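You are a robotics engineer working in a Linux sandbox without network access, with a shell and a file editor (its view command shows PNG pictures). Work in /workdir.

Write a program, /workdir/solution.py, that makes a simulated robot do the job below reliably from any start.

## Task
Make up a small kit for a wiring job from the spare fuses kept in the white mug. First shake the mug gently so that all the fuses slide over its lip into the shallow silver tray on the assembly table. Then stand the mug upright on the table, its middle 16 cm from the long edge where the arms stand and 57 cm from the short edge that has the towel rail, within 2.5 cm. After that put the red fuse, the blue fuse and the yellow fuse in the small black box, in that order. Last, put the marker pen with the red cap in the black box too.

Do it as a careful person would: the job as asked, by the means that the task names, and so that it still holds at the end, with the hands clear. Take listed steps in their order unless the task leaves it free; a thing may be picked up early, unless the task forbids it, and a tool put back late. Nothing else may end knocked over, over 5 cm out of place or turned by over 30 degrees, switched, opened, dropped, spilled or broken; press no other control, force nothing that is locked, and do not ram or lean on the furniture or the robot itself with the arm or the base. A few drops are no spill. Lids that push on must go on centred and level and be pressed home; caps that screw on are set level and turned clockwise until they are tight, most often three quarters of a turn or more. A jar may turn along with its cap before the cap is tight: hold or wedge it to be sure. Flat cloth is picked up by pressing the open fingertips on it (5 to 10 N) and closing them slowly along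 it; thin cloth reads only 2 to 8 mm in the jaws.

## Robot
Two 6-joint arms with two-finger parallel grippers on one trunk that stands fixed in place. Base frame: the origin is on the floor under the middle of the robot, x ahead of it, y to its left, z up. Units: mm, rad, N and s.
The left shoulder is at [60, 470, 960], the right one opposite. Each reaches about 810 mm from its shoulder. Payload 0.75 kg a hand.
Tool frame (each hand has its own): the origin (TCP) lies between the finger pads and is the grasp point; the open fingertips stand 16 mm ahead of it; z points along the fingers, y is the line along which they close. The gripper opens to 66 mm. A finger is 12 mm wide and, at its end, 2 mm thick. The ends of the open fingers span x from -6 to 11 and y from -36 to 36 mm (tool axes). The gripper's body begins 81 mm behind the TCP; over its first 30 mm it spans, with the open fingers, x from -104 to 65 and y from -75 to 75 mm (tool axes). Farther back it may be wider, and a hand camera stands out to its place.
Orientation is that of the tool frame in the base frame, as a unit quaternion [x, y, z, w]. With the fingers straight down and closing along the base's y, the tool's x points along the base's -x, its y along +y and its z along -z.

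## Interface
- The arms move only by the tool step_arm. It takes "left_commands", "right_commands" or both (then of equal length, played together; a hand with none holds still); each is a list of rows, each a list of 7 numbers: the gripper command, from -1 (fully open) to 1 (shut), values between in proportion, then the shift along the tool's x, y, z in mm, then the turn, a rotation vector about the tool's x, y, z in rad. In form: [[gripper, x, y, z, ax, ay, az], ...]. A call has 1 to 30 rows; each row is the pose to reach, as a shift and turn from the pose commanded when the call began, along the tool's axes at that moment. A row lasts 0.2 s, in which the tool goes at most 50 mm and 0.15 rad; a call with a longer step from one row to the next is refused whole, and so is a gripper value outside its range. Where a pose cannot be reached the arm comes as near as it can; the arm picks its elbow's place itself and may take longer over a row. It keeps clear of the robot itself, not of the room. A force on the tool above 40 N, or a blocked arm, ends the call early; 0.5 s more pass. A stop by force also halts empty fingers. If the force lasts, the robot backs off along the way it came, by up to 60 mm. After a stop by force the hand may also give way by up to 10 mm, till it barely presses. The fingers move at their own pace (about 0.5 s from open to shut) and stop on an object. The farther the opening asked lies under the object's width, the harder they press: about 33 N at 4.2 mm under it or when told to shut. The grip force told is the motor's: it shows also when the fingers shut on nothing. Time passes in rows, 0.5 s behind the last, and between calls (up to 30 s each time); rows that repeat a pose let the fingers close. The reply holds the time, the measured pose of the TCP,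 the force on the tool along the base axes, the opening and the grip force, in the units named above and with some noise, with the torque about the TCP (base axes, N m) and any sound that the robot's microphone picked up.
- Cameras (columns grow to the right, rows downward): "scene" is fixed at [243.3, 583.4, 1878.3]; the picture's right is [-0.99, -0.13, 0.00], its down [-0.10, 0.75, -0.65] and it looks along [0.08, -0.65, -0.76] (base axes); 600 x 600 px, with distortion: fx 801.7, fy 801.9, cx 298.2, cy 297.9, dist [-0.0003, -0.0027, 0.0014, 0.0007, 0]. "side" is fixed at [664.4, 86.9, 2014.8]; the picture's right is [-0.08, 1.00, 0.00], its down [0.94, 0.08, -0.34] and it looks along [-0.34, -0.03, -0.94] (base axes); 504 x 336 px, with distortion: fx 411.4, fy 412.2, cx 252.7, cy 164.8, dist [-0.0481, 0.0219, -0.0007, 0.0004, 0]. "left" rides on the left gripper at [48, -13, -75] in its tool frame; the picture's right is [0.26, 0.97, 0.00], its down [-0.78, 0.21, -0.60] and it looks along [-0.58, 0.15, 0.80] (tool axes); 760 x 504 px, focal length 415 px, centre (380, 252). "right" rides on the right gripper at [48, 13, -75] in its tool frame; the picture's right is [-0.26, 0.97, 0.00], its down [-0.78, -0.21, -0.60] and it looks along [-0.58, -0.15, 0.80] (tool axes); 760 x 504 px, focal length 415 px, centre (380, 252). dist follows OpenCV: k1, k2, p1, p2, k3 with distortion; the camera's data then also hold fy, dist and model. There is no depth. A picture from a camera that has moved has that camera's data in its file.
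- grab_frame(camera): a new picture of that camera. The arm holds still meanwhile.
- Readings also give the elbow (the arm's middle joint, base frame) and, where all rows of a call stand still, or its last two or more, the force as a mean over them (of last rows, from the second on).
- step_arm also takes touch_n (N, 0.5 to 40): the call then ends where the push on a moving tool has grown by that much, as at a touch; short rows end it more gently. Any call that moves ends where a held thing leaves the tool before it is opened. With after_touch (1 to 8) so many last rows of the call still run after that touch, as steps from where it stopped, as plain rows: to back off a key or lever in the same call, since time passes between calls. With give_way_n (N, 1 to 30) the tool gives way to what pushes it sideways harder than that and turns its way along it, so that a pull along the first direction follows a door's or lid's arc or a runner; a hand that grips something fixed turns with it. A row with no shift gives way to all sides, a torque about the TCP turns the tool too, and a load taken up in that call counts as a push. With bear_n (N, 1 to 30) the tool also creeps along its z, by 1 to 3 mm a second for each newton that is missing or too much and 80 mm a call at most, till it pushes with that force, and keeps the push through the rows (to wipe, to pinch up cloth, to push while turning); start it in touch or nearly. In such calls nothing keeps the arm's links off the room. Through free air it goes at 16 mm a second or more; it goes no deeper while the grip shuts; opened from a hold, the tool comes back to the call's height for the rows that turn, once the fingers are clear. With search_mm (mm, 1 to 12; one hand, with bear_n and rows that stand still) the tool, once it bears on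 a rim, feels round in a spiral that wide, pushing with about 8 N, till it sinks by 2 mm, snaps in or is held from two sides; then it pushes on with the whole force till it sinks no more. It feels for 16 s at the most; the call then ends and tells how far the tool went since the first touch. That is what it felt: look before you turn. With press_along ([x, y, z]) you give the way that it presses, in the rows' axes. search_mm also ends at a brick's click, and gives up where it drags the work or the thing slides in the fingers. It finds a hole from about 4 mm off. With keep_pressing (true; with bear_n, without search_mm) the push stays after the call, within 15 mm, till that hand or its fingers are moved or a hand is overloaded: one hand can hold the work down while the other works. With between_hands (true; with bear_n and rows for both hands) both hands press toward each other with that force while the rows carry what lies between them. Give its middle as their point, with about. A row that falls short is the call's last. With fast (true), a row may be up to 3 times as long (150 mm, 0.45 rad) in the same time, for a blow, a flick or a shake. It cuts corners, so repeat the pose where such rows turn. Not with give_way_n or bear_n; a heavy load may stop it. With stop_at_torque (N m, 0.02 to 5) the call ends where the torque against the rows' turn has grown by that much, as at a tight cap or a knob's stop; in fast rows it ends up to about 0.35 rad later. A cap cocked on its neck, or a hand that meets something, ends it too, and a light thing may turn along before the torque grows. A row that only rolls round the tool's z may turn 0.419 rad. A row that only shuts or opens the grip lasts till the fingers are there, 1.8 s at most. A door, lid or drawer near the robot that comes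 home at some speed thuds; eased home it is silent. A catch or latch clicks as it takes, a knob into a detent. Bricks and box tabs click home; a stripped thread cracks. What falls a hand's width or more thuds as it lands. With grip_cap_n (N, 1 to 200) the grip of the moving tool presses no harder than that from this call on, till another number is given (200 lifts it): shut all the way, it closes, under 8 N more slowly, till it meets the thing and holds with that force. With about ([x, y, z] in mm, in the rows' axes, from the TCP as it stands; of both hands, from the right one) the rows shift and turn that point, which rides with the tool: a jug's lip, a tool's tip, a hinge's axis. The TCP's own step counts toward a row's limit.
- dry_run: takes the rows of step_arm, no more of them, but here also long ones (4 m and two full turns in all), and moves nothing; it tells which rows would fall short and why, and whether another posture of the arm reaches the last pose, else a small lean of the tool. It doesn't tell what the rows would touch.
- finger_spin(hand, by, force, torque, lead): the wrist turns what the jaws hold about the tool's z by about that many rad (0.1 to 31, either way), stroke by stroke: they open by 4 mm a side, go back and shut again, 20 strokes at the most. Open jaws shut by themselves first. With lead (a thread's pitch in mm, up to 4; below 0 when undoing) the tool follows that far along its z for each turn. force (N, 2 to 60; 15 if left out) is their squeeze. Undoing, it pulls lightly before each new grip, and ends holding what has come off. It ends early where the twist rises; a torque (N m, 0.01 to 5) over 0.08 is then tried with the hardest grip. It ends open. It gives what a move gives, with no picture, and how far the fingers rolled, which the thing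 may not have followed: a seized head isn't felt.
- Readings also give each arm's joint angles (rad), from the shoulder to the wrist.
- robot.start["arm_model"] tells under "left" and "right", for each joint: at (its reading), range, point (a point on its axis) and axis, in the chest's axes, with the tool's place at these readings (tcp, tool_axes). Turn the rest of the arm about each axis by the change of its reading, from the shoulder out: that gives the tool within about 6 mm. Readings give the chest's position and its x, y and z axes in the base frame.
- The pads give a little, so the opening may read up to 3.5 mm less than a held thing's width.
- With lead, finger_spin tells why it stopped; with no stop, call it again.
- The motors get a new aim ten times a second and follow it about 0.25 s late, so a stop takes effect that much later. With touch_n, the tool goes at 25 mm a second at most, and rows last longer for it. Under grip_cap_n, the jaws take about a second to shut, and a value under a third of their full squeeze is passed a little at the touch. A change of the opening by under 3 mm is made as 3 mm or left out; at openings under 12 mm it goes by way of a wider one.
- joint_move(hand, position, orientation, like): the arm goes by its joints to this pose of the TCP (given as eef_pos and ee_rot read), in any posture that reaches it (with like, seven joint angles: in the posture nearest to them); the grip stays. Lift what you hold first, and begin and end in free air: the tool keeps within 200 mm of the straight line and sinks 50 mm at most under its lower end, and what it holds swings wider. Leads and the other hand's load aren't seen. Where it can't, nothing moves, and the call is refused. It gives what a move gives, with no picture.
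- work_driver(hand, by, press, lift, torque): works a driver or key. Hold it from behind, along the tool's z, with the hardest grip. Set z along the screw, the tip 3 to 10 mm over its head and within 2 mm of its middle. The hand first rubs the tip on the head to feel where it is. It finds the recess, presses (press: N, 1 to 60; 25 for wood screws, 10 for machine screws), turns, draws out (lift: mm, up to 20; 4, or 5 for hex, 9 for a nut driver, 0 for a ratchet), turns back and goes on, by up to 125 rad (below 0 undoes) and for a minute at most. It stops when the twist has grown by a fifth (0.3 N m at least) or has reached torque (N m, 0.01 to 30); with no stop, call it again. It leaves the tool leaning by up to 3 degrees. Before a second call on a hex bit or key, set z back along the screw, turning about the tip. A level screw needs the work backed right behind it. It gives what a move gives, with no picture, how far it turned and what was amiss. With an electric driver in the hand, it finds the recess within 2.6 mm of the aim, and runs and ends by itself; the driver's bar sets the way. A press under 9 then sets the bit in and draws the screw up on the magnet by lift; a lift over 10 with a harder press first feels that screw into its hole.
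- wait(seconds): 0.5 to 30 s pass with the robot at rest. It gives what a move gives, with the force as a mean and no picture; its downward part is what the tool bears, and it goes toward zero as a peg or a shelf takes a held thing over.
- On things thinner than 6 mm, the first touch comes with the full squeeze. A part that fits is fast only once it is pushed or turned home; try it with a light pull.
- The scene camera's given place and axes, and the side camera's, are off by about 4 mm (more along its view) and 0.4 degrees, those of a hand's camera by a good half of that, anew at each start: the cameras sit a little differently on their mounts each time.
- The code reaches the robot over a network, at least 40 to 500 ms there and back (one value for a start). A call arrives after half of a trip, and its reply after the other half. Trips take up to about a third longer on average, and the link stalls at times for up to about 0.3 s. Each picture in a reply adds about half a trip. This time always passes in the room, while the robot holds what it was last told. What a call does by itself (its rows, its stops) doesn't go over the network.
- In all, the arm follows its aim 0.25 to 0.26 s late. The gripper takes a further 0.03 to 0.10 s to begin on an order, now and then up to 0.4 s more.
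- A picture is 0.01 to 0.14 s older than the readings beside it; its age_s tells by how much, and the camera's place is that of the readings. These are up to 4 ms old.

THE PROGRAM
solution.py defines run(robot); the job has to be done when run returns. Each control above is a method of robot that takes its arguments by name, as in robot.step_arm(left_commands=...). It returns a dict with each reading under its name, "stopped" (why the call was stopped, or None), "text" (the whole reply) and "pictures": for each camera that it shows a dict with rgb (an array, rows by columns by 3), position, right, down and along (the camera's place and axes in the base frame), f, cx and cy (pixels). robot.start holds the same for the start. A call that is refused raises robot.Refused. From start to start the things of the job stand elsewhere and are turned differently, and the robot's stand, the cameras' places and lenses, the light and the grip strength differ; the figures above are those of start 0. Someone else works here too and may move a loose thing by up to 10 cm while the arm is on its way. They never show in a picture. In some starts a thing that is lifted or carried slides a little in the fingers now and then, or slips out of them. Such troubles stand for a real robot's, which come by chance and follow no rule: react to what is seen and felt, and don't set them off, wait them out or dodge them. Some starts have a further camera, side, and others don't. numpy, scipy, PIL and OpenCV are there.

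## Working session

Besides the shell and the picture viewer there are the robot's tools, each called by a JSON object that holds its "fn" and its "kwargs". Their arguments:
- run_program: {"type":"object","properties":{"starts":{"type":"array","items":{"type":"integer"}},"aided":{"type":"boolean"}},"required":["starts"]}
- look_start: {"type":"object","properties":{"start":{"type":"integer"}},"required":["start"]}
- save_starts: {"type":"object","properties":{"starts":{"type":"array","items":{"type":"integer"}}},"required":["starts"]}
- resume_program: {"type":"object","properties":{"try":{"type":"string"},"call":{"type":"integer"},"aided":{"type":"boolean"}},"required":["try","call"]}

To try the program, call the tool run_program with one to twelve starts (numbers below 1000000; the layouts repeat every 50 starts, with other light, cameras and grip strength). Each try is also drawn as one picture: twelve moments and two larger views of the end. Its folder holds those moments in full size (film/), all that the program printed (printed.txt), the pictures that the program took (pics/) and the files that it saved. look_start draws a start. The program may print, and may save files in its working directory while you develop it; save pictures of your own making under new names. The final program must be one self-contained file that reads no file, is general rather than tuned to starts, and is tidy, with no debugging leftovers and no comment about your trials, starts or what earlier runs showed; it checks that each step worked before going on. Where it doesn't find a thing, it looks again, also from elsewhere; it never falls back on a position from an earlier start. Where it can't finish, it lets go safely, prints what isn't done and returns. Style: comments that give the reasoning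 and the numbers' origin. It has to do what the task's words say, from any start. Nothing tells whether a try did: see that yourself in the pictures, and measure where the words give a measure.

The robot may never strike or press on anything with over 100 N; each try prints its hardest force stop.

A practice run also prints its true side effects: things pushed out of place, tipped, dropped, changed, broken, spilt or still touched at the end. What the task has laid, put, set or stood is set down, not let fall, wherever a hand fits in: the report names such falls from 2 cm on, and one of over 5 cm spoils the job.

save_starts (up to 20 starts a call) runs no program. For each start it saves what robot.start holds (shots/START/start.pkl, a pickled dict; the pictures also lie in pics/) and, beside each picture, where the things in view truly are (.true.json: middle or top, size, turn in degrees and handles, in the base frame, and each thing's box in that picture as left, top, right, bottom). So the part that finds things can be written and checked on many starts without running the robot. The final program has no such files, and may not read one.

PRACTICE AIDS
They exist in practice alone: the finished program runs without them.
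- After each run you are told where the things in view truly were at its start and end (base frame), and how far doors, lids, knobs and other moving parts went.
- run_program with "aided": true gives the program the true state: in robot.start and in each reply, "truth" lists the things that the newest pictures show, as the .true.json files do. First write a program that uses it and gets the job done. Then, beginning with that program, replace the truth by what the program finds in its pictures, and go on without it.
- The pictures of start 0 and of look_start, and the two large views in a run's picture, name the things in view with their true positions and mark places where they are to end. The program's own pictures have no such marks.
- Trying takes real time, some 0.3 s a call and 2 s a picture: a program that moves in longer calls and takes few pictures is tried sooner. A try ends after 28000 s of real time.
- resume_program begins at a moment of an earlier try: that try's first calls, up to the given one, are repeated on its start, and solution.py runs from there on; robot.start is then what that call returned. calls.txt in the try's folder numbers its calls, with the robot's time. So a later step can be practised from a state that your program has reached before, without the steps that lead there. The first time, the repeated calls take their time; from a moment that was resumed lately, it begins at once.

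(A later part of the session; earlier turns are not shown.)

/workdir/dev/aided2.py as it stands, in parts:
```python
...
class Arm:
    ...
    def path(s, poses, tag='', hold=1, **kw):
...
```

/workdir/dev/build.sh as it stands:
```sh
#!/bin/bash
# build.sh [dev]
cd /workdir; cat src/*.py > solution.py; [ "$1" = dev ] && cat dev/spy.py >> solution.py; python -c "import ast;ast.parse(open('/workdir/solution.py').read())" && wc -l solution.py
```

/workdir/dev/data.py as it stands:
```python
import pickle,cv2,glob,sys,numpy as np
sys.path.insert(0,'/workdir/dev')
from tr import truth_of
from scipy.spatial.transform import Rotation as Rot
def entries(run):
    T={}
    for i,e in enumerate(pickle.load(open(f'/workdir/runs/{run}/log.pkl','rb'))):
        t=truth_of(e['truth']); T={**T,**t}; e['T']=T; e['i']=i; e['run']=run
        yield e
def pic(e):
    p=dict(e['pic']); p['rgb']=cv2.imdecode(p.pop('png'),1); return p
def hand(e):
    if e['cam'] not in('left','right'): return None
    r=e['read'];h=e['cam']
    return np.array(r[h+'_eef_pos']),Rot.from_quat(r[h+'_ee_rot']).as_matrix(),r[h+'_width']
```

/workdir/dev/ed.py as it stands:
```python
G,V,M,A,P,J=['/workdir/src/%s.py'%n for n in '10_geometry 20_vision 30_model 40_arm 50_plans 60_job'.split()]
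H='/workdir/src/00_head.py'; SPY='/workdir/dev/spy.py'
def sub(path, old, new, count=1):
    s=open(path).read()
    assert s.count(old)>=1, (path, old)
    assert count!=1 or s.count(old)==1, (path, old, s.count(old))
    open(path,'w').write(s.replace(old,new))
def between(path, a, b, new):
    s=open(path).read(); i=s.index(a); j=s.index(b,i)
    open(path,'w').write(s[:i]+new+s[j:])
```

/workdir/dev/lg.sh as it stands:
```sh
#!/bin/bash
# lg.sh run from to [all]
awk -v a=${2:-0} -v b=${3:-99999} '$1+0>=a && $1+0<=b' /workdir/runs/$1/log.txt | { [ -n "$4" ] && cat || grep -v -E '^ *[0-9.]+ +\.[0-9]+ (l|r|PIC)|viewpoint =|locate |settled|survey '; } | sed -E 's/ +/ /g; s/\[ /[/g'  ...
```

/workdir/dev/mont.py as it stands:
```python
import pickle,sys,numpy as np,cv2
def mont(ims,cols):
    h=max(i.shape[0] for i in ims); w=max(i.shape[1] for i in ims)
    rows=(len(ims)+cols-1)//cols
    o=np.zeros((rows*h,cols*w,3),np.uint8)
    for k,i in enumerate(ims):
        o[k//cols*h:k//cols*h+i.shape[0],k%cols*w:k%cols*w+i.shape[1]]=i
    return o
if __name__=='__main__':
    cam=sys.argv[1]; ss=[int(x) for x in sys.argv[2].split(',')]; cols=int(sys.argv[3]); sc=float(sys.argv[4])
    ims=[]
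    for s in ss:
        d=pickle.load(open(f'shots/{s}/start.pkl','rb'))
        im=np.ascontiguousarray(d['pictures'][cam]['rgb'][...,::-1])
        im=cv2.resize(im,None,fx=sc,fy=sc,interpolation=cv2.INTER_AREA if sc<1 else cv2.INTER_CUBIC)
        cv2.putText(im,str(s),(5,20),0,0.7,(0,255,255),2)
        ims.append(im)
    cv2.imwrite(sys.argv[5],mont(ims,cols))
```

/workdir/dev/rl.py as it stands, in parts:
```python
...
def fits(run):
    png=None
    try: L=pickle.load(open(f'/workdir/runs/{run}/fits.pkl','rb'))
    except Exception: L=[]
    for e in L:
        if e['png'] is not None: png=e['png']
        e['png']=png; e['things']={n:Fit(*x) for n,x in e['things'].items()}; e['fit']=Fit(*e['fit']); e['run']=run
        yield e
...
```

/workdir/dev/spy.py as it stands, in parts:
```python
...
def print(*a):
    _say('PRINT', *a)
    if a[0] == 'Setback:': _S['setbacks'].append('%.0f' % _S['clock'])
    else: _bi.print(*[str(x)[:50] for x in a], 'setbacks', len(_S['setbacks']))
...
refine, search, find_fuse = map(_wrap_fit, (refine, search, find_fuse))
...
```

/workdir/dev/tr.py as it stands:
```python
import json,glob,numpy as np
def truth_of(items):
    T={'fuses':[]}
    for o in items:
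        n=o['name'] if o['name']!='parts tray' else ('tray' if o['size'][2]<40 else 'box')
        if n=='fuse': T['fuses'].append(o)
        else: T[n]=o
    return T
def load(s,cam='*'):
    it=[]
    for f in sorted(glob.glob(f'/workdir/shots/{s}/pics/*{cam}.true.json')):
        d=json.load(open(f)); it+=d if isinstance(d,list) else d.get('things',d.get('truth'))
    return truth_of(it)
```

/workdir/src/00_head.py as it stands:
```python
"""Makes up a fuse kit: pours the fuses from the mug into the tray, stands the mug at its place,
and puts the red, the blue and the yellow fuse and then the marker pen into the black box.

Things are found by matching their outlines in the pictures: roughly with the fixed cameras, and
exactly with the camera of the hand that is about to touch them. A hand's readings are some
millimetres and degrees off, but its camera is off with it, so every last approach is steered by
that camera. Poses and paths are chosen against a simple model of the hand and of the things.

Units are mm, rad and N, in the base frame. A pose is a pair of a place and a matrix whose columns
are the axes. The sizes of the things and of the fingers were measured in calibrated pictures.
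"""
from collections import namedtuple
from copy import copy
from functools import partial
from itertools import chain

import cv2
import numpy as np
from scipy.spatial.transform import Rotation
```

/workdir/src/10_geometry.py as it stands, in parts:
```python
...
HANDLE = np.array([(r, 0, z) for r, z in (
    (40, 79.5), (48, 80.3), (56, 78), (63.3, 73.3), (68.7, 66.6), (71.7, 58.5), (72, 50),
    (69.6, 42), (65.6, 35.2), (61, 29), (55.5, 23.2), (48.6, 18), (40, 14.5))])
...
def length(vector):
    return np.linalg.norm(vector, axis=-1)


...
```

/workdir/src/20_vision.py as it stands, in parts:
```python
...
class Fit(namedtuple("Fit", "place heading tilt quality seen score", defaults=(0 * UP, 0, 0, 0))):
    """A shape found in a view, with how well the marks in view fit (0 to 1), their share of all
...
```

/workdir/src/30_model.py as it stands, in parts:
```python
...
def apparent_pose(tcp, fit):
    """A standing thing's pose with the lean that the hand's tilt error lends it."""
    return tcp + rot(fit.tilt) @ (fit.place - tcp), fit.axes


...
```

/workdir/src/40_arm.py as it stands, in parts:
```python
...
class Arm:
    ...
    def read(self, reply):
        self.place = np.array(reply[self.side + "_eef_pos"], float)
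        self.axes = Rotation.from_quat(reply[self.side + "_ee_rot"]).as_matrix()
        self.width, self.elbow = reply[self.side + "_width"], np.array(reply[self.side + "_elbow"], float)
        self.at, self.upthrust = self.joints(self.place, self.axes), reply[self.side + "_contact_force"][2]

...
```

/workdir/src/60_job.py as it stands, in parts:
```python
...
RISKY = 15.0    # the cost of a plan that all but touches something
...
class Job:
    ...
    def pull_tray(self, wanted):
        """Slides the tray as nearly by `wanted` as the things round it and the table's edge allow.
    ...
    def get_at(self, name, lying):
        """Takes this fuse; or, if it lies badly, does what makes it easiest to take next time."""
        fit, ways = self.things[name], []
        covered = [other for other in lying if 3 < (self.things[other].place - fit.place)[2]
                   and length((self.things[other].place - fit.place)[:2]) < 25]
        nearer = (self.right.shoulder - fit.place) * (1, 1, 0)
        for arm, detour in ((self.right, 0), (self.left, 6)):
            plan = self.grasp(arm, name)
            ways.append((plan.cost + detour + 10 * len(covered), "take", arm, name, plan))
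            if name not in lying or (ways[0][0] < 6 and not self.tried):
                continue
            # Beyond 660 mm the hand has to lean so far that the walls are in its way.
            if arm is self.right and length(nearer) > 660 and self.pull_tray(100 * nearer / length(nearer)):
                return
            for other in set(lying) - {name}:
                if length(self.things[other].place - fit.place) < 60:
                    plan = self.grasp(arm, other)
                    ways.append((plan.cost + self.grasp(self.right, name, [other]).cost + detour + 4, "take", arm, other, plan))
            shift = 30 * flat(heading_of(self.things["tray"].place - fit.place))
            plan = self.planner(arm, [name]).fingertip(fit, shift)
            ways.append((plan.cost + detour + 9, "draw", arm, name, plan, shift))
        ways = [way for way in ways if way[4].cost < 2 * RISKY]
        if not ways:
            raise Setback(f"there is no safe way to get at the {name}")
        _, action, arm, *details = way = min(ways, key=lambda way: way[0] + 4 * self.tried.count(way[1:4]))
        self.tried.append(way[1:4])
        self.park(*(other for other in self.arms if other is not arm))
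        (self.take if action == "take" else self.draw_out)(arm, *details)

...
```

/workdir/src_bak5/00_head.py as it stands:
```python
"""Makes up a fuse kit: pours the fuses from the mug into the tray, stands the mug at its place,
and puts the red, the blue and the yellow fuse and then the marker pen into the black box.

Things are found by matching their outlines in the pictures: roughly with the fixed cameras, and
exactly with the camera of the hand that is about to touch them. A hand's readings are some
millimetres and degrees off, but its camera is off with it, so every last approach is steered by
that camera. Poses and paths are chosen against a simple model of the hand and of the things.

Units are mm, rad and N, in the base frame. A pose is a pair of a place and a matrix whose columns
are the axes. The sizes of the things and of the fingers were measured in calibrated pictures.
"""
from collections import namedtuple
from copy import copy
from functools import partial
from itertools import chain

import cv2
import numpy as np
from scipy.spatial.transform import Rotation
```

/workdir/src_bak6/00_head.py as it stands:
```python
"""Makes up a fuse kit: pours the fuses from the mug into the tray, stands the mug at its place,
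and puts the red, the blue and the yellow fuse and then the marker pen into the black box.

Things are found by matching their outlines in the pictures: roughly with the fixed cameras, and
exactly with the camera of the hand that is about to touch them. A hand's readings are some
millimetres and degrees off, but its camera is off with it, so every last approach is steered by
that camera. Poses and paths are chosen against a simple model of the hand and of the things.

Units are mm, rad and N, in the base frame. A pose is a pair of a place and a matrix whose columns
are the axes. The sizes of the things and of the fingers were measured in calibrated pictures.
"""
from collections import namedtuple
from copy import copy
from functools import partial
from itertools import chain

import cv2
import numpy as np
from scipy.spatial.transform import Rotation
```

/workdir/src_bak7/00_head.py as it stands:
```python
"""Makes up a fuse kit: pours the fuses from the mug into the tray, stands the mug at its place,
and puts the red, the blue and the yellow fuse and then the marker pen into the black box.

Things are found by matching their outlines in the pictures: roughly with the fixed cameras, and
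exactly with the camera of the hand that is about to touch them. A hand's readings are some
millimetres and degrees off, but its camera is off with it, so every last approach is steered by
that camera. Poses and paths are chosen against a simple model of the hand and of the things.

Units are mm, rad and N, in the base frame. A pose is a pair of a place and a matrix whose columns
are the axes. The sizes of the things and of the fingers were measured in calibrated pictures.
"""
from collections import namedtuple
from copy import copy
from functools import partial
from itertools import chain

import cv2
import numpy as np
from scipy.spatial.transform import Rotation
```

```bash
cd /workdir && cat > dev/t_depth.py <<'E'
import sys,re,glob,pickle
from lib import *
out=[]
for d in sorted(glob.glob('/workdir/runs/03*_start*')+glob.glob('/workdir/runs/029_start*')):
    try: F=pickle.load(open(d+'/fits.pkl','rb'))
    except Exception as e: continue
    L=open(d+'/log.txt').read().split('\n'); row=[]
    for i,l in enumerate(L):
        if 'check_grip' in l:
            m=re.search(r'#(\d+) refine mug',L[i+1])
            if not m: continue
            e=[f for f in F if f['n']==int(m.group(1))][0]; side='left' if 'left' in l else 'right'
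            s=1 if side=='left' else -1
            cam=np.array([[0.26*s,0.97,0],[-0.78,0.21*s,-0.6],[-0.58,0.15*s,0.8]])
            R=e['axes'].T@cam   # tool axes
            fit=Fit(*e['fit']); p,A=apparent_pose(e['pivot'],fit)
            H=p+np.array([np.interp(np.linspace(0,12,200),np.arange(13),HANDLE[:,k]) for k in range(3)]).T@A.T
            Ht=(H-e['pivot'])@R; k=np.argmin(np.hypot(Ht[:,0]-3,Ht[:,1])); 
            row.append('z%5.1f y%5.1f s%4.1f|'%(Ht[k,2],Ht[k,1],k/199*12))
    print(d.split('/')[-1].ljust(13),' '.join(row[:4]))
E
cd dev && OMP_NUM_THREADS=1 python t_depth.py
```

```text
030_start36   z -3.0 y -4.1 s 5.2| z -4.7 y -4.4 s 5.4| z -7.9 y -3.7 s 4.4| z-10.4 y -3.3 s 4.3|
030_start42   z  2.6 y  0.6 s 5.5| z  8.8 y  0.9 s 5.7|
030_start44   z  2.4 y -6.2 s 5.5| z  0.0 y -7.1 s 5.2| z  4.6 y -0.5 s 5.6| z  6.8 y -3.1 s 5.7|
030_start49   z  6.0 y -0.4 s 5.7| z  6.2 y -1.0 s 5.7|
030_start53   z -0.2 y -1.2 s 5.2| z -2.9 y -0.6 s 5.0|
030_start54   z  5.3 y -2.3 s 5.7| z  5.0 y -2.1 s 5.8|
030_start55   z  3.4 y -2.9 s 5.4| z  2.6 y -3.0 s 5.3|
030_start57   z  4.0 y -2.7 s 5.5| z  5.6 y -2.1 s 5.5|
030_start58   z  2.0 y -4.0 s 5.9| z  3.8 y -3.2 s 6.3|
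030_start60   z  4.0 y -2.8 s 5.7| z  4.1 y -3.5 s 5.7| z  5.5 y -1.9 s 5.7| z  5.5 y -1.1 s 5.5|
030_start61   z  1.1 y -0.1 s 5.4| z  4.0 y -7.2 s 5.5|
030_start70   z  5.8 y -1.0 s 5.6| z  6.2 y -1.9 s 5.5|
031_start111  z  5.4 y -1.2 s 5.7| z  5.8 y -1.6 s 5.9|
031_start117  z  2.4 y -2.5 s 5.4| z  5.8 y -1.0 s 5.6|
031_start127  z -4.6 y -4.0 s 4.6| z -7.3 y -3.3 s 3.9| z -0.3 y  0.3 s 5.5| z -0.4 y  0.1 s 5.5|
031_start128  z  4.0 y -1.8 s 5.7| z  4.4 y -2.2 s 5.7|
031_start134  z  5.3 y -1.8 s 6.0| z  6.7 y -1.8 s 6.2|
031_start138  z  2.3 y -3.0 s 5.6| z  4.3 y -2.1 s 5.8|
031_start139  z  3.9 y  1.3 s 5.7| z  6.2 y  1.5 s 5.7|
031_start140  z  5.5 y -1.2 s 5.7| z  5.9 y -1.0 s 5.5|
031_start142  z  3.2 y -3.5 s 5.6| z  2.7 y -3.8 s 5.6|
031_start36   z -1.3 y -4.1 s 4.8| z -3.1 y -6.0 s 4.8| z -2.4 y -3.6 s 5.2| z -3.2 y -3.5 s 5.3|
031_start49   z  1.0 y  1.7 s 5.4| z  0.8 y  0.8 s 5.5|
031_start60   z  3.9 y -1.1 s 5.6| z -0.2 y -0.4 s 5.1|
032_start117  z -1.3 y -5.0 s 5.3| z -1.4 y -4.9 s 5.4|
032_start128  z  3.1 y -3.0 s 5.6| z  3.3 y -2.9 s 5.5|
032_start138  z  1.9 y -2.1 s 5.5| z  5.1 y -0.7 s 5.6|
032_start141  z  2.5 y -3.0 s 5.5| z -0.2 y -3.9 s 5.4| z  0.3 y -2.7 s 5.4| z  1.2 y -2.5 s 5.4|
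032_start143  z  1.6 y -3.3 s 5.2| z  1.2 y -3.1 s 5.4|
032_start144  z  3.5 y -1.1 s 5.8| z  0.5 y  1.8 s 5.8|
032_start152  z  4.3 y -1.3 s 5.6| z  2.3 y -1.5 s 5.4|
032_start153  z  4.7 y -0.1 s 5.5| z  9.2 y  0.2 s 5.6|
032_start158  z -1.2 y -3.1 s 5.4| z -2.5 y -2.1 s 5.2|
032_start161  z  1.9 y -3.0 s 6.1| z  1.7 y -3.3 s 5.9|
032_start167  z -4.1 y -5.2 s 5.1| z -6.0 y -3.7 s 4.6| z  4.8 y -2.7 s 5.5| z  6.1 y -2.7 s 5.5|
032_start184  z  3.3 y -2.7 s 5.7| z -0.4 y -4.1 s 5.4|
033_start102  z  5.4 y -2.5 s 5.7| z  4.5 y -1.2 s 5.8|
033_start103  z  0.7 y -3.3 s 5.7| z -0.0 y -3.2 s 5.7|
033_start104  z  0.6 y -1.2 s 5.7| z  2.2 y -0.8 s 5.7|
033_start106  z  4.6 y -2.8 s 5.5| z  5.2 y -1.7 s 5.8|
033_start107  z -1.5 y -2.6 s 5.3| z -3.1 y -2.6 s 4.8|
033_start138  z  3.9 y -2.2 s 5.5| z  1.1 y -2.9 s 5.3|
033_start143  z  0.8 y -3.2 s 5.4|
033_start177  z  4.6 y -3.8 s 5.6| z  6.2 y -1.4 s 6.2|
033_start184  z  3.5 y -0.7 s 5.5| z  3.1 y -3.0 s 5.4| z  5.7 y -1.6 s 5.8| z  5.2 y -1.4 s 5.6|
033_start188  z  5.0 y -2.7 s 5.7| z  4.2 y -3.1 s 5.5|
033_start190  z  3.8 y  2.6 s 5.7| z  4.8 y  3.8 s 5.6|
033_start234  z  5.7 y -0.3 s 5.5| z  4.5 y -0.4 s 5.4|
```

```bash
cd /workdir && for r in runs/033_start* runs/032_start*; do echo "== $(basename $r) $(tail -1 $r/printed.txt)"; grep -E "PRINT Setback|MOVED" $r/log.txt | sed -E 's/ +/ /g' | cut -c1-130 | head -7; done | grep -v -A0 "^--"
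```

```text
== 033_start102 RESULT mug axis [3.2 8.6] cpu 104 setbacks 0
 300.2 MOVED box [388.0, -332.0, 947.0] 92.0 -> [392.0, -331.0, 947.0] 92.0 0
 351.4 MOVED tray [387.0, 19.0, 935.0] 178.0 -> [390.0, 23.0, 935.0] 179.0 0
== 033_start103 RESULT mug axis [ 7.8 -5. ] cpu 102 setbacks 0
 374.7 MOVED box [395.0, -307.0, 947.0] -56.0 -> [391.0, -309.0, 947.0] -56.0 0
== 033_start104 RESULT mug axis [1.9 6.3] cpu 123 setbacks 1
 318.6 MOVED box [400.0, -315.0, 947.0] 106.0 -> [404.0, -313.0, 947.0] 105.0 0
 424.4 MOVED pen [307.0, -24.0, 929.0] -125.0 -> [328.0, 24.0, 929.0] -127.0 0
 427.3 MOVED pen [328.0, 24.0, 929.0] -127.0 -> [334.0, 37.0, 929.0] -127.0 0
 439.2 PRINT Setback: the fingers didn't close on the pen alone
== 033_start106 RESULT mug axis [-0.8  0.6] cpu 105 setbacks 0
 229.6 MOVED box [415.0, -250.0, 947.0] -18.0 -> [419.0, -250.0, 947.0] -19.0 0
== 033_start107 RESULT mug axis [8.6 1. ] cpu 116 setbacks 0
 175.1 MOVED tray [492.0, -68.0, 935.0] 65.0 -> [492.0, -64.0, 935.0] 65.0 0
 341.7 MOVED box [388.0, -291.0, 947.0] -119.0 -> [392.0, -292.0, 947.0] -119.0 0
== 033_start138 RESULT mug axis [ 7.4 -3.4] cpu 114 setbacks 0
 286.9 MOVED tray [535.0, 3.0, 935.0] -89.0 -> [484.0, -15.0, 935.0] -88.0 0
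 416.9 MOVED tray [484.0, -15.0, 935.0] -88.0 -> [483.0, -11.0, 935.0] -87.0 0
 565.6 MOVED tray [483.0, -11.0, 935.0] -87.0 -> [521.0, 7.0, 935.0] -88.0 0
== 033_start143 RESULT mug axis [-134.3 -357.2] cpu 328 setbacks 30
 55.7 PRINT Setback: the left arm was stopped: stopped in row 18 (left hand): the held thing left the tool; the commanded pose is 
 62.6 MOVED tray [512.0, -64.0, 935.0] 90.0 -> [516.0, -64.0, 935.0] 90.0 0
 62.6 MOVED pen [362.0, -55.0, 929.0] -75.0 -> [265.0, -96.0, 8.0] -12.0 54
 88.5 PRINT Setback: can't find the mug
 118.8 PRINT Setback: can't find the mug
 146.1 PRINT Setback: can't find the mug
 171.9 PRINT Setback: can't find the mug
== 033_start177 RESULT mug axis [ 4.  -1.3] cpu 115 setbacks 0
 273.4 MOVED tray [467.0, 59.0, 935.0] 79.0 -> [420.0, 22.0, 935.0] 79.0 0
 320.0 MOVED tray [420.0, 22.0, 935.0] 79.0 -> [416.0, 22.0, 935.0] 80.0 0
 440.5 MOVED box [379.0, -161.0, 947.0] -147.0 -> [383.0, -166.0, 947.0] -150.0 0
 555.0 MOVED tray [416.0, 22.0, 935.0] 80.0 -> [457.0, 52.0, 935.0] 79.0 0
== 033_start184 RESULT mug axis [ 5.9 -3.5] cpu 220 setbacks 2
 183.1 MOVED tray [567.0, 22.0, 935.0] -77.0 -> [551.0, -6.0, 935.0] -76.0 0
 392.8 MOVED mug [568.0, 168.0, 967.0] -161.0 -> [651.0, 212.0, 967.0] -162.0 0
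 461.9 MOVED tray [553.0, -5.0, 935.0] -76.0 -> [548.0, -8.0, 935.0] -75.0 0
 494.5 PRINT Setback: the left arm can't reach that far
 496.6 PRINT Setback: the left arm can't reach that far
 891.9 MOVED tray [548.0, -8.0, 935.0] -75.0 -> [558.0, 9.0, 935.0] -74.0 0
== 033_start188 RESULT mug axis [ 6.4 -6.4] cpu 138 setbacks 0
 244.2 MOVED tray [535.0, 3.0, 935.0] -89.0 -> [464.0, -16.0, 935.0] -88.0 0
 394.4 MOVED box [421.0, -217.0, 947.0] -17.0 -> [425.0, -206.0, 947.0] -19.0 0
 639.2 MOVED tray [461.0, -16.0, 935.0] -89.0 -> [520.0, 11.0, 935.0] -89.0 0
== 033_start190 RESULT mug axis [ 0.9 -4.3] cpu 170 setbacks 2
 332.8 PRINT Setback: the fingers didn't close on the blue fuse alone
 350.0 MOVED tray [474.0, 60.0, 935.0] 87.0 -> [476.0, 67.0, 935.0] 86.0 0
 375.9 MOVED box [414.0, -179.0, 947.0] -111.0 -> [417.0, -171.0, 962.0] -111.0 14
 385.1 PRINT Setback: a finger landed beside the blue fuse on something else
 398.4 MOVED tray [476.0, 67.0, 935.0] 86.0 -> [475.0, 63.0, 935.0] 85.0 0
 398.4 MOVED box [417.0, -171.0, 962.0] -111.0 -> [405.0, -179.0, 947.0] -112.0 0
== 033_start234 RESULT mug axis [ 3.1 -3.9] cpu 179 setbacks 2
 185.1 MOVED tray [567.0, 22.0, 935.0] -76.0 -> [546.0, -6.0, 935.0] -76.0 0
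 316.1 PRINT Setback: a finger landed beside the blue fuse on something else
 510.2 MOVED box [581.0, -200.0, 947.0] -83.0 -> [585.0, -199.0, 947.0] -84.0 0
 552.2 PRINT Setback: the right arm was stopped: out of reach
 563.9 MOVED tray [544.0, -3.0, 935.0] -76.0 -> [530.0, -15.0, 935.0] -81.0 0
 563.9 MOVED pen [450.0, -45.0, 929.0] 75.0 -> [445.0, -44.0, 930.0] 76.0 26
 821.0 MOVED tray [530.0, -15.0, 935.0] -81.0 -> [543.0, 4.0, 935.0] -81.0 0
== 032_start117 RESULT mug axis [ 5.9 -9. ] cpu 179 setbacks 0
 454.8 MOVED box [450.0, -205.0, 947.0] -31.0 -> [454.0, -204.0, 947.0] -31.0 0
 526.4 MOVED tray [561.0, -13.0, 935.0] 174.0 -> [566.0, -12.0, 935.0] 174.0 0
== 032_start128 RESULT mug axis [ 6.7 -2.2] cpu 136 setbacks 0
 541.9 MOVED box [488.0, -348.0, 947.0] 80.0 -> [488.0, -344.0, 947.0] 78.0 0
== 032_start138 RESULT mug axis [ 5.1 -1.1] cpu 202 setbacks 1
 340.6 MOVED tray [534.0, 2.0, 935.0] -89.0 -> [463.0, -5.0, 935.0] -89.0 0
 388.9 MOVED tray [463.0, -5.0, 935.0] -89.0 -> [463.0, -1.0, 935.0] -88.0 0
 473.2 PRINT Setback: the fingers didn't close on the yellow fuse alone
 685.4 MOVED tray [460.0, 1.0, 935.0] -88.0 -> [539.0, 3.0, 935.0] -88.0 0
== 032_start141 RESULT mug axis [ 2.7 -0.2] cpu 212 setbacks 2
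 317.4 PRINT Setback: the fingers didn't close on the blue fuse alone
 523.2 PRINT Setback: a finger landed beside the yellow fuse on something else
== 032_start143 RESULT mug axis [ 2.9 -8.3] cpu 227 setbacks 1
 218.5 MOVED box [455.0, -349.0, 947.0] -169.0 -> [451.0, -351.0, 947.0] -169.0 0
 401.4 MOVED tray [514.0, -62.0, 935.0] 91.0 -> [471.0, -129.0, 935.0] 88.0 0
 641.6 MOVED tray [471.0, -129.0, 935.0] 88.0 -> [511.0, -66.0, 935.0] 88.0 0
 669.6 MOVED pen [362.0, -55.0, 929.0] -75.0 -> [391.0, -136.0, 929.0] -74.0 0
 669.6 PRINT Setback: the pen isn't where it was
== 032_start144 RESULT mug axis [ 3.8 -9.4] cpu 139 setbacks 0
== 032_start152 RESULT mug axis [3.9 0.6] cpu 134 setbacks 0
 394.2 MOVED tray [385.0, 21.0, 935.0] 179.0 -> [390.0, 24.0, 935.0] 177.0 0
== 032_start153 RESULT mug axis [-0.1 -0. ] cpu 133 setbacks 0
 273.2 MOVED tray [441.0, -88.0, 935.0] -128.0 -> [437.0, -85.0, 935.0] -130.0 0
== 032_start158 RESULT mug axis [ 3.6 -2.8] cpu 143 setbacks 0
 222.8 MOVED box [436.0, -316.0, 947.0] 162.0 -> [437.0, -320.0, 947.0] 162.0 0
 397.5 MOVED box [439.0, -320.0, 947.0] 162.0 -> [438.0, -324.0, 947.0] 161.0 0
== 032_start161 RESULT mug axis [ 5.  -1.7] cpu 158 setbacks 0
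 466.2 MOVED box [389.0, -121.0, 947.0] 12.0 -> [383.0, -124.0, 947.0] 12.0 0
== 032_start167 RESULT mug axis [2.4 1.9] cpu 172 setbacks 0
== 032_start184 RESULT mug axis [ 7.8 -1. ] cpu 353 setbacks 6
 198.4 MOVED tray [567.0, 22.0, 935.0] -77.0 -> [557.0, -13.0, 935.0] -77.0 0
 261.4 PRINT Setback: a finger landed beside the red fuse on something else
 404.7 PRINT Setback: a finger landed beside the red fuse on something else
 515.8 MOVED tray [557.0, -15.0, 935.0] -77.0 -> [553.0, -17.0, 935.0] -77.0 0
 604.5 MOVED box [582.0, -203.0, 947.0] -82.0 -> [585.0, -207.0, 947.0] -82.0 0
 647.0 PRINT Setback: a finger landed beside the blue fuse on something else
 728.5 PRINT Setback: the blue fuse didn't get down into the box
```

```bash
cd /workdir && W=170 dev/lg.sh 033_start190 300 400 all | grep -v -E "PIC|viewpoint" | head -90
```

```text
 312.4 .135 r 30 [421.3 7.7 1008.5] F [-12. -27. -7.] w 65.7 0.0 J [70 83 135] 
 314.2 .136 r 4 [421.3 7.8 1008.4] F [-0. 1. 3.] w 55.7 0.1 J [70 83 135] 
 315.7 .137 r 4 [433.9 7.1 997.9] F [-14. -25. -5.] w 55.7 0.0 J [72 81 133] 
 315.7 #48 refine blue fuse [481.2 -3. 924.5] h 10 tilt [0.3 -1.1] q 0.94 seen 0.84 ERR [-0.9 -1.1 -3.5] yaw 1.1 ttilt 180 0.4s
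 319.0 .139 r 8 [463.1 1.2 960.1] F [-7. -8. 2.] w 55.7 0.0 J [78 84 123] 
 319.0 #49 refine blue fuse [481.3 -4.1 925.6] h 10 tilt [0.7 -0.7] q 0.95 seen 0.84 ERR [-0.7 -2.2 -2.3] yaw 1.2 ttilt 180 0.5s
 319.0 steer = [470.1 2.5 935.1] [] 
 321.8 .141 r 5 [470.3 5.4 955.6] F [-16. -26. -5.] w 55.7 0.1 J [80 82 121] 
 323.6 .142 r 5 [470.8 3.1 947.5] F [4. 6. 6.] w 55.7 0.0 J [80 84 120] 
 324.9 .143 r 3 [469.5 0.9 935.2] F [4. 6. 5.] w 55.7 0.0 J [80 88 118] 
 326.0 .144 r 2 [469.4 2.4 934.3] F [-6. -11. 1.] w 55.7 0.0 J [80 88 117] 
 326.0 press = 1.2 | off [-0.7 -0.1 1.2]
 332.8 .145 r 6 [469.8 2.3 934.2] F [-5. -9. 2.] w 35.4 13.2 J [80 88 117] 
 332.8 PRINT Setback: the fingers didn't close on the blue fuse alone
 332.8 recover 
 334.3 .146 l 4 [297.9 471.1 1165.9] F [-0. -0. -0.] w 33.7 0.0 J [-36 157 190] 
 335.8 .147 r 4 [469.9 2.3 934.2] F [-6. -10. 1.] w 35.4 12.8 J [80 88 117] 
 337.6 .148 r 4 [469.9 2.4 934.1] F [-7. -12. 0.] w 45.4 0.1 J [80 88 117] 
 340.3 .149 r 10 [470.4 3.3 955.4] F [-2. -2. -9.] w 45.4 0.0 J [80 81 123] 
 342.6 .150 r 8 [431.3 4.8 991.9] F [14. 25. 1.] w 45.4 0.1 J [70 89 128] 
 342.6 box_up blue fuse
 342.6 fuses_in box
 342.6 locate right box
 348.2 .151 r 24 [364.9 -159.3 1080.8] F [10. 10. 2.] w 45.4 0.2 J [35 103 185] 
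 350.0 .152 r 4 [364.6 -159.5 1081. ] F [9. 11. 3.] w 65.9 0.0 J [35 103 185] 
 350.0 MOVED tray [474.0, 60.0, 935.0] 87.0 -> [476.0, 67.0, 935.0] 86.0 0
 350.0 #50 search box [410.6 -175.4 916.2] h 69 tilt [2.5 0.7] q 0.94 seen 0.71 ERR [-3.4 3.6 -3.3] yaw -0.0 ttilt 0 0.4s
 350.0 #51 find_fuse red fuse [411.3 -174.9 930.9] h -5 tilt [-0.4 1.2] q 0.96 seen 0.84 ERR [-6.1 4. 2.9] yaw 0.7 ttilt 0 1.7s
 350.0 find_fuse blue fuse None
 350.0 find_fuse yellow fuse None
 350.0 fuses_in = red fuse 
 350.0 TRUE fuses [([418.0, -173.0, 928.0], 174.0, 0), ([479.0, 7.0, 928.0], -4.0, 180), ([444.0, 19.0, 928.0], -150.0, 180)]
 350.0 fetch_fuse blue fuse
 350.0 fuses_in tray
 350.0 locate right tray
 355.0 .154 r 8 [390.7 22.5 1065.5] F [-16. -20. -9.] w 65.9 0.1 J [52 88 123] 
 355.0 #52 search tray [475.7 69.1 922. ] h 86 tilt [2.5 2. ] q 0.95 seen 0.68 ERR [-0.3 2.1 2. ] yaw 0.1 ttilt 0 0.3s
 355.0 find_fuse red fuse None
 355.0 #53 find_fuse blue fuse [478.6 2. 931.4] h -4 tilt [1.1 -1.5] q 0.94 seen 0.84 ERR [-0. 0.9 3.5] yaw -0.1 ttilt 180 1.7s
 355.0 #54 find_fuse yellow fuse [441.1 25.5 930.4] h 211 tilt [-1.6 -0.8] q 0.94 seen 0.65 ERR [0.1 1.3 2.6] yaw 0.6 ttilt 180 1.9s
 355.0 fuses_in = blue fuse yellow fuse 
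 355.0 TRUE fuses [([418.0, -173.0, 928.0], 174.0, 0), ([479.0, 7.0, 928.0], -4.0, 180), ([444.0, 19.0, 928.0], -150.0, 180)]
 355.0 get_at blue fuse blue fuse yellow fuse
 355.0 grasp = Plan(24.4 at [478.4 -0.2 943.9] h 86 p 40 open 37) 
 355.0 grasp = Plan(41.6 at [441.2 27.2 944.4] h 86 p 60 open 53) 
 355.0 grasp = Plan(21.0 at [478.4 -0.2 943.9] h 86 p 40 open 45) 
 355.0 fingertip = Plan(16.0 at [470.6 6. 952.2] h 48 p 60 open 0) 
 355.0 grasp = Plan(38.3 at [478.2 9.1 943.9] h -87 p 40 open 37) 
 355.0 grasp = Plan(61.6 at [448.3 29.6 939.9] h 66 p 50 open 40) 
 355.0 grasp = Plan(21.1 at [478.4 -0.2 943.9] h 86 p 40 open 45) 
 355.0 fingertip = Plan(73.7 at [472.3 13.8 951.1] h -93 p 45 open 0) 
 355.0 take right blue fuse Plan(24.4 at [478.4 -0.2 943.9] h 86 p 40 open 37)
 355.0 steer right blue fuse Plan(24.4 at [478.4 -0.2 943.9] h 86 p 40 open 37) 70 30
 369.7 .156 r 17 [478.9 -65.6 1002.2] F [3. 2. 4.] w 65.9 0.0 J [47 137 94] 
 371.5 .157 r 4 [479.1 -65.8 1000. ] F [-6. -3. 2.] w 37.0 0.0 J [47 137 94] 
 373.0 .158 r 4 [478.1 -51.1 990.5] F [-18. -11. -2.] w 37.0 0.0 J [51 133 93] 
 373.0 #55 refine blue fuse [480.1 -9.3 927.7] h -5 tilt [1. -0.4] q 0.80 seen 0.14 ERR [1.7 -10.3 -0.2] yaw -1.2 ttilt 180 0.4s
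 373.0 find_fuse blue fuse None
 375.9 .160 r 6 [486.3 -24.7 981. ] F [-11. -11. 8.] w 37.0 0.1 J [57 127 86] 
 375.9 MOVED box [414.0, -179.0, 947.0] -111.0 -> [417.0, -171.0, 962.0] -111.0 14
 375.9 #56 refine blue fuse [480.1 -9.3 927.7] h -5 tilt [1. -0.4] q 0.40 seen 0.00 ERR [1.7 -10.3 -0.2] yaw -1.2 ttilt 180 0.5s
 375.9 steer = [479.9 -11.4 940.2] [] 
 378.9 .162 r 6 [479.8 -12.8 971.7] F [-11. -13. 8.] w 37.1 0.2 J [60 124 86] 
 380.0 .163 r 2 [479.9 -9.8 971.8] F [-15. -15. 6.] w 37.0 0.0 J [61 123 86] 
 381.7 .164 r 5 [480.4 -8.3 971.4] F [14. 5. 20.] w 36.8 0.1 J [61 124 85] 
 383.8 .165 r 6 [480. -6.2 971.7] F [-10. -11. 6.] w 37.1 0.3 J [61 122 86] 
 385.1 .166 r 3 [479.9 -4.8 971.9] F [5. -0. 11.] w 37.1 0.1 J [62 122 86] 
 385.1 press = 33.2 | off [-0. 6.6 33.7]
 385.1 PRINT Setback: a finger landed beside the blue fuse on something else
 385.1 recover 
 386.6 .167 l 4 [297.9 471.1 1165.9] F [-0. 0. 0.] w 33.7 0.0 J [-36 157 190] 
 388.2 .168 r 4 [479.9 -4.5 971.8] F [3. -3. 10.] w 37.1 0.3 J [62 122 85] 
 390.8 .169 r 9 [474.2 -3.1 972.9] F [-2. -2. -8.] w 37.0 0.1 J [61 121 88] 
 393.3 .170 r 9 [478.6 -61.2 984.1] F [18. 12. -2.] w 37.0 0.1 J [49 138 91] 
 393.3 box_up blue fuse
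 393.3 fuses_in box
 393.3 locate right box
 396.7 .171 r 13 [366.3 -190.6 1082.5] F [-15. -14. -11.] w 37.0 0.1 J [28 113 184] 
 398.4 .172 r 4 [366.6 -190.6 1082.5] F [-3. -4. 0.] w 65.9 0.0 J [28 113 184] 
 398.4 MOVED tray [476.0, 67.0, 935.0] 86.0 -> [475.0, 63.0, 935.0] 85.0 0
 398.4 MOVED box [417.0, -171.0, 962.0] -111.0 -> [405.0, -179.0, 947.0] -112.0 0
 398.4 #57 search box [405.2 -174. 911.1] h 67 tilt [1.7 1. ] q 0.91 seen 0.74 ERR [0.2 5. -8.4] yaw -1.1 ttilt 0 0.4s
 398.4 #58 find_fuse red fuse [412.7 -134.5 927.8] h 337 tilt [0.2 -1.9] q 0.89 seen 0.84 ERR [-2.9 6. -0.1] yaw -1.3 ttilt 0 1.6s
 398.4 find_fuse blue fuse None
 398.4 find_fuse yellow fuse None
 398.4 fuses_in = red fuse 
 398.4 TRUE fuses [([418.0, -135.0, 928.0], 158.0, 0), ([478.0, 3.0, 928.0], -5.0, 180), ([442.0, 16.0, 928.0], -150.0, 180)]
 398.4 fetch_fuse blue fuse
 398.4 fuses_in tray
 398.4 locate right tray
```

```bash
cd /workdir && cat > dev/t_ways.py <<'E'
import glob,re,sys,numpy as np
rows=[]
for d in sorted(sum((glob.glob(f'/workdir/runs/{p}_start*') for p in sys.argv[1:]),[])):
    L=open(d+'/log.txt').read().split('\n')
    for i,l in enumerate(L):
        m=re.search(r'^\s*([\d.]+)\s+(take|draw_out) (left|right) (\w+ fuse) Plan\(([\d.]+) at \[([^\]]+)\] h (\S+) p (\S+)',l)
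        if m:
            out='ok'
            for k in L[i+1:]:
                if 'PRINT Setback' in k: out=k.split('Setback:')[1][:45]; break
                if re.search(r' (get_at) ',k): out='surprise'; break
                if re.search(r' box_up ',k): break
            p=np.array(m.group(6).split(),float)
            rows.append((float(m.group(5)),d.split('/')[-1],m.group(1),m.group(2),m.group(3),np.hypot(p[0]-60,p[1]+(470 if m.group(3)=='right' else -470)),m.group(8),out))
rows.sort()
c=np.array([r[0] for r in rows]); ok=np.array([r[-1] in('ok','surprise') for r in rows])
for a,b in ((0,3),(3,6),(6,10),(10,15),(15,20),(20,40)): s=(c>=a)&(c<b); print(a,b,s.sum(),(~ok[s]).sum())
for r in rows:
    if r[0]>=12 or r[-1] not in('ok','surprise'): print('%.1f %s %s %s %s d%.0f p%s %s'%r)
E
python dev/t_ways.py 028 029 030 031 032 033
```

```text
Traceback (most recent call last):
  File "/workdir/dev/t_ways.py", line 4, in <module>
    L=open(d+'/log.txt').read().split('\n')
      ~~~~^^^^^^^^^^^^^^
FileNotFoundError: [Errno 2] No such file or directory: '/workdir/runs/029_start44/log.txt'
```

```bash
cd /workdir && W=170 dev/lg.sh 033_start234 515 570 all | grep -v -E "PIC|viewpoint" | head -50
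```

```text
 515.4 .245 r 5 [496.1 -205.7 1061.1] F [22. 13. 8.] w 65.8 0.1 J [40 102 151] 
 515.4 #77 search box [583.6 -182.6 918.5] h 101 tilt [-1.5 -4.8] q 0.92 seen 0.79 ERR [-1.4 16.4 -1. ] yaw 5.0 ttilt 0 0.3s
 515.4 #78 find_fuse red fuse [595.7 -180.8 933.7] h 103 tilt [1. 0.9] q 0.89 seen 0.84 ERR [-5.1 16.8 5.8] yaw 5.8 ttilt 0 1.7s
 515.4 #79 find_fuse blue fuse [604.8 -142.9 926. ] h 329 tilt [1.2 0.7] q 0.90 seen 0.84 ERR [-3.1 20.2 -1.9] yaw 7.0 ttilt 180 1.7s
 515.4 find_fuse yellow fuse None
 515.4 fuses_in = red fuse blue fuse 
 515.4 TRUE fuses [([595.0, -199.0, 928.0], -83.0, 0), ([611.0, -158.0, 928.0], -38.0, 180), ([583.0, -43.0, 928.0], -84.0, 0)]
 515.4 fetch_fuse yellow fuse
 515.4 fuses_in tray
 515.4 locate right tray
 522.2 .247 r 11 [441.2 -4.5 1055.4] F [-6. -8. -1.] w 65.8 0.1 J [45 107 99] 
 522.2 #80 search tray [537.7 16.3 920.4] h 110 tilt [-1.1 -6.8] q 0.90 seen 0.75 ERR [-6.3 19.3 0.4] yaw 5.8 ttilt 0 0.4s
 522.2 #81 find_fuse red fuse [458.3 22.9 943.8] h 212 tilt [-9.3 63. ] q 0.79 seen 0.64 ERR [-122.8 60.6 13.6] yaw 26.2 ttilt 0 1.6s
 522.2 find_fuse blue fuse None
 522.2 #82 find_fuse yellow fuse [582.1 -18.2 935.1] h 102 tilt [-1.5 1.3] q 0.94 seen 0.84 ERR [-6.8 23.6 7.3] yaw 5.6 ttilt 0 1.6s
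 522.2 fuses_in = red fuse yellow fuse 
 522.2 TRUE fuses [([595.0, -199.0, 928.0], -83.0, 0), ([611.0, -158.0, 928.0], -38.0, 180), ([583.0, -43.0, 928.0], -84.0, 0)]
 522.2 get_at yellow fuse red fuse yellow fuse
 522.2 grasp = Plan(7.1 at [570. -19.2 947.6] h 5 p 40 open 37) 
 522.2 pull_tray [-75.6 -65.4 0. ]
 522.2 locate right pen
 530.8 .249 r 15 [369.5 -82.3 1068.6] F [14. 18. 6.] w 65.8 0.1 J [34 109 149] 
 530.8 #83 search pen [435.2 -23.8 930.8] h 79 tilt [-0.6 2. ] q 0.97 seen 0.99 ERR [-14.8 21.2 1.8] yaw 4.5 ttilt 0 0.6s
 530.8 wall = Plan(1.3 at [536.2 -67.4 950.4] h 20 p 60 open 22) 
 530.8 pull_tray = False 
 530.8 fingertip = Plan(7.4 at [573.5 -22.4 955.3] h 41 p 50 open 0) 
 530.8 grasp = Plan(13.4 at [567.4 -11.1 947.6] h -43 p 40 open 48) 
 530.8 fingertip = Plan(15.0 at [571.1 -8. 954.8] h -43 p 45 open 0) 
 530.8 take right yellow fuse Plan(7.1 at [570. -19.2 947.6] h 5 p 40 open 37)
 530.8 steer right yellow fuse Plan(7.1 at [570. -19.2 947.6] h 5 p 40 open 37) 70 30
 536.1 .251 r 11 [502.8 -27.7 997.9] F [-1. -0. 5.] w 65.8 0.0 J [61 118 93] 
 537.6 .252 r 4 [502. -26.6 995.9] F [-4. -8. 3.] w 36.8 0.1 J [61 118 93] 
 539.0 .253 r 4 [517.4 -20.7 991.7] F [-13. -19. -1.] w 36.8 0.0 J [66 111 92] 
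 539.0 #84 refine yellow fuse [576.7 -18.4 929.9] h 106 tilt [-1.8 -0. ] q 0.89 seen 0.84 ERR [-12. 23. 1.9] yaw 10.1 ttilt 0 0.4s
 541.7 .255 r 7 [554.2 -21.8 968.2] F [-15. -16. 0.] w 36.8 0.1 J [74 106 80] 
 541.7 #85 refine yellow fuse [577.4 -21.9 932.9] h 106 tilt [-2. 0.] q 0.85 seen 0.84 ERR [-11.4 19.4 5. ] yaw 10.4 ttilt 0 0.4s
 541.7 steer = [565.4 -23.9 945.4] [] 
 544.0 .257 r 5 [566. -24.3 961.9] F [-15. -18. 1.] w 36.8 0.0 J [76 103 78] 
 545.4 .258 r 4 [566.6 -23.2 958.6] F [6. 9. 7.] w 36.6 0.0 J [76 104 76] 
 546.8 .259 r 4 [566.6 -23.1 958.2] F [6. 9. 10.] w 36.3 0.1 J [76 105 75] 
 547.8 .260 r 2 [566.3 -22.9 957.7] F [6. 10. 11.] w 36.3 0.0 J [76 105 75] 
 548.7 .261 r 2 [565.9 -22.1 956.5] F [0. 4. 11.] w 36.3 0.0 J [76 106 74] 
 550.3 .262 r 5 [564.8 -21.1 954.3] F [1. 4. 14.] w 36.1 0.1 J [76 106 74] 
 551.3 .263 r 2 [565.1 -21.3 954.6] F [4. 11. 17.] w 36.3 0.0 J [76 106 74] 
 552.2 .264 r 2 [565.1 -21.3 954.4] F [-4. -1. 16.] w 36.3 0.0 J [76 106 74] 
 552.2 PRINT Setback: the right arm was stopped: out of reach
 552.2 recover 
 553.6 .265 l 4 [297.3 465.9 1163.5] F [0. -0. -0.] w 39.8 0.1 J [-35 158 190] 
 555.0 .266 r 4 [565.3 -21.3 954.4] F [-4. -1. 17.] w 36.3 0.0 J [76 106 74] 
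 557.1 .267 r 8 [564.6 -26.3 952.1] F [-11. -14. -2.] w 36.8 0.0 J [76 105 77] 
```

```bash
cd /workdir && sed -i "s|^    L=open(d+'/log.txt')|    if not glob.glob(d+'/log.txt'): continue\n    L=open(d+'/log.txt')|" dev/t_ways.py && python dev/t_ways.py 028 029 030 031 032 033
```

```text
0 3 130 3
3 6 59 2
6 10 43 11
10 15 12 3
15 20 4 0
20 40 7 3
1.8 030_start44 231.1 take right d537 p60  the fingers didn't close on the red fuse alo
2.3 031_start117 185.9 take right d637 p50  a finger landed beside the red fuse on somet
2.8 028_start42 309.9 take right d581 p50  the right arm was stopped: stopped in row 8 
3.0 033_start184 481.1 take left d653 p60  the left arm can't reach that far
4.6 028_start37 156.8 take right d549 p80  a finger landed beside the red fuse on somet
6.3 033_start234 278.4 take right d647 p50  a finger landed beside the blue fuse on some
6.6 032_start141 491.9 take right d580 p70  a finger landed beside the yellow fuse on so
7.1 033_start234 530.8 take right d681 p40  the right arm was stopped: out of reach
7.9 030_start61 225.3 take right d602 p70  the right arm can't reach that far
7.9 032_start141 285.2 take right d584 p60  the fingers didn't close on the blue fuse al
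8.0 028_start43 143.7 take right d589 p53  a finger landed beside the blue fuse on some
8.4 032_start138 437.2 take right d627 p60  the fingers didn't close on the yellow fuse 
8.5 032_start184 622.9 take right d704 p40  a finger landed beside the blue fuse on some
8.8 031_start117 315.3 take right d664 p40  a finger landed beside the blue fuse on some
8.8 031_start138 398.9 take right d622 p60  the fingers didn't close on the yellow fuse 
9.2 032_start184 377.8 take right d707 p40  a finger landed beside the red fuse on somet
11.7 028_start52 264.5 take right d641 p50  the fingers didn't close on the red fuse alo
12.8 031_start60 286.3 take right d592 p70 ok
13.1 032_start117 354.4 take right d682 p50 ok
13.5 032_start184 952.7 take right d668 p50  a finger landed beside the yellow fuse on so
14.6 032_start184 235.6 take left d648 p59  a finger landed beside the red fuse on somet
14.7 033_start234 201.3 take right d719 p40 ok
16.7 033_start184 199.4 take right d720 p40 ok
17.5 032_start184 896.4 draw_out right d680 p50 ok
17.5 033_start184 386.0 take left d702 p40 ok
18.6 032_start143 227.5 take right d641 p50 surprise
20.9 033_start184 282.7 take right d684 p40 surprise
21.8 033_start190 296.1 take right d629 p50  the fingers didn't close on the blue fuse al
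22.6 032_start184 856.6 take left d629 p53  can't make out how the yellow fuse lies
23.9 032_start184 832.6 draw_out left d619 p60 surprise
24.0 033_start184 325.3 draw_out right d686 p50 ok
24.4 033_start190 355.0 take right d629 p40  a finger landed beside the blue fuse on some
29.0 032_start184 803.6 take right d705 p35 surprise
```

```bash
cd /workdir && cp -r src src_bak8 && python - <<'E'
import sys; sys.path.insert(0,'/workdir/dev')
from ed import *
sub(J,"""            # Beyond 660 mm the hand has to lean so far that the walls are in its way.
            if arm is self.right and length(nearer) > 660 and self.pull_tray(100 * nearer / length(nearer)):
                return
""","""            # From 570 mm on the hand has to lean, and by 660 mm so far that the walls are mostly in its way.
            too_far = length(nearer) > (660 if plan.cost < RISKY else 570)
            if arm is self.right and too_far and self.pull_tray(100 * nearer / length(nearer)):
                return
""")
sub(J,"""key=lambda way: way[0] + 4 * self.tried.count(way[1:4]))""","""key=lambda way: (
            way[0] + max(way[4].cost - RISKY, 0) + 4 * self.tried.count(way[1:4])))""")
E
dev/build.sh dev
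```

```text
1631 solution.py
```

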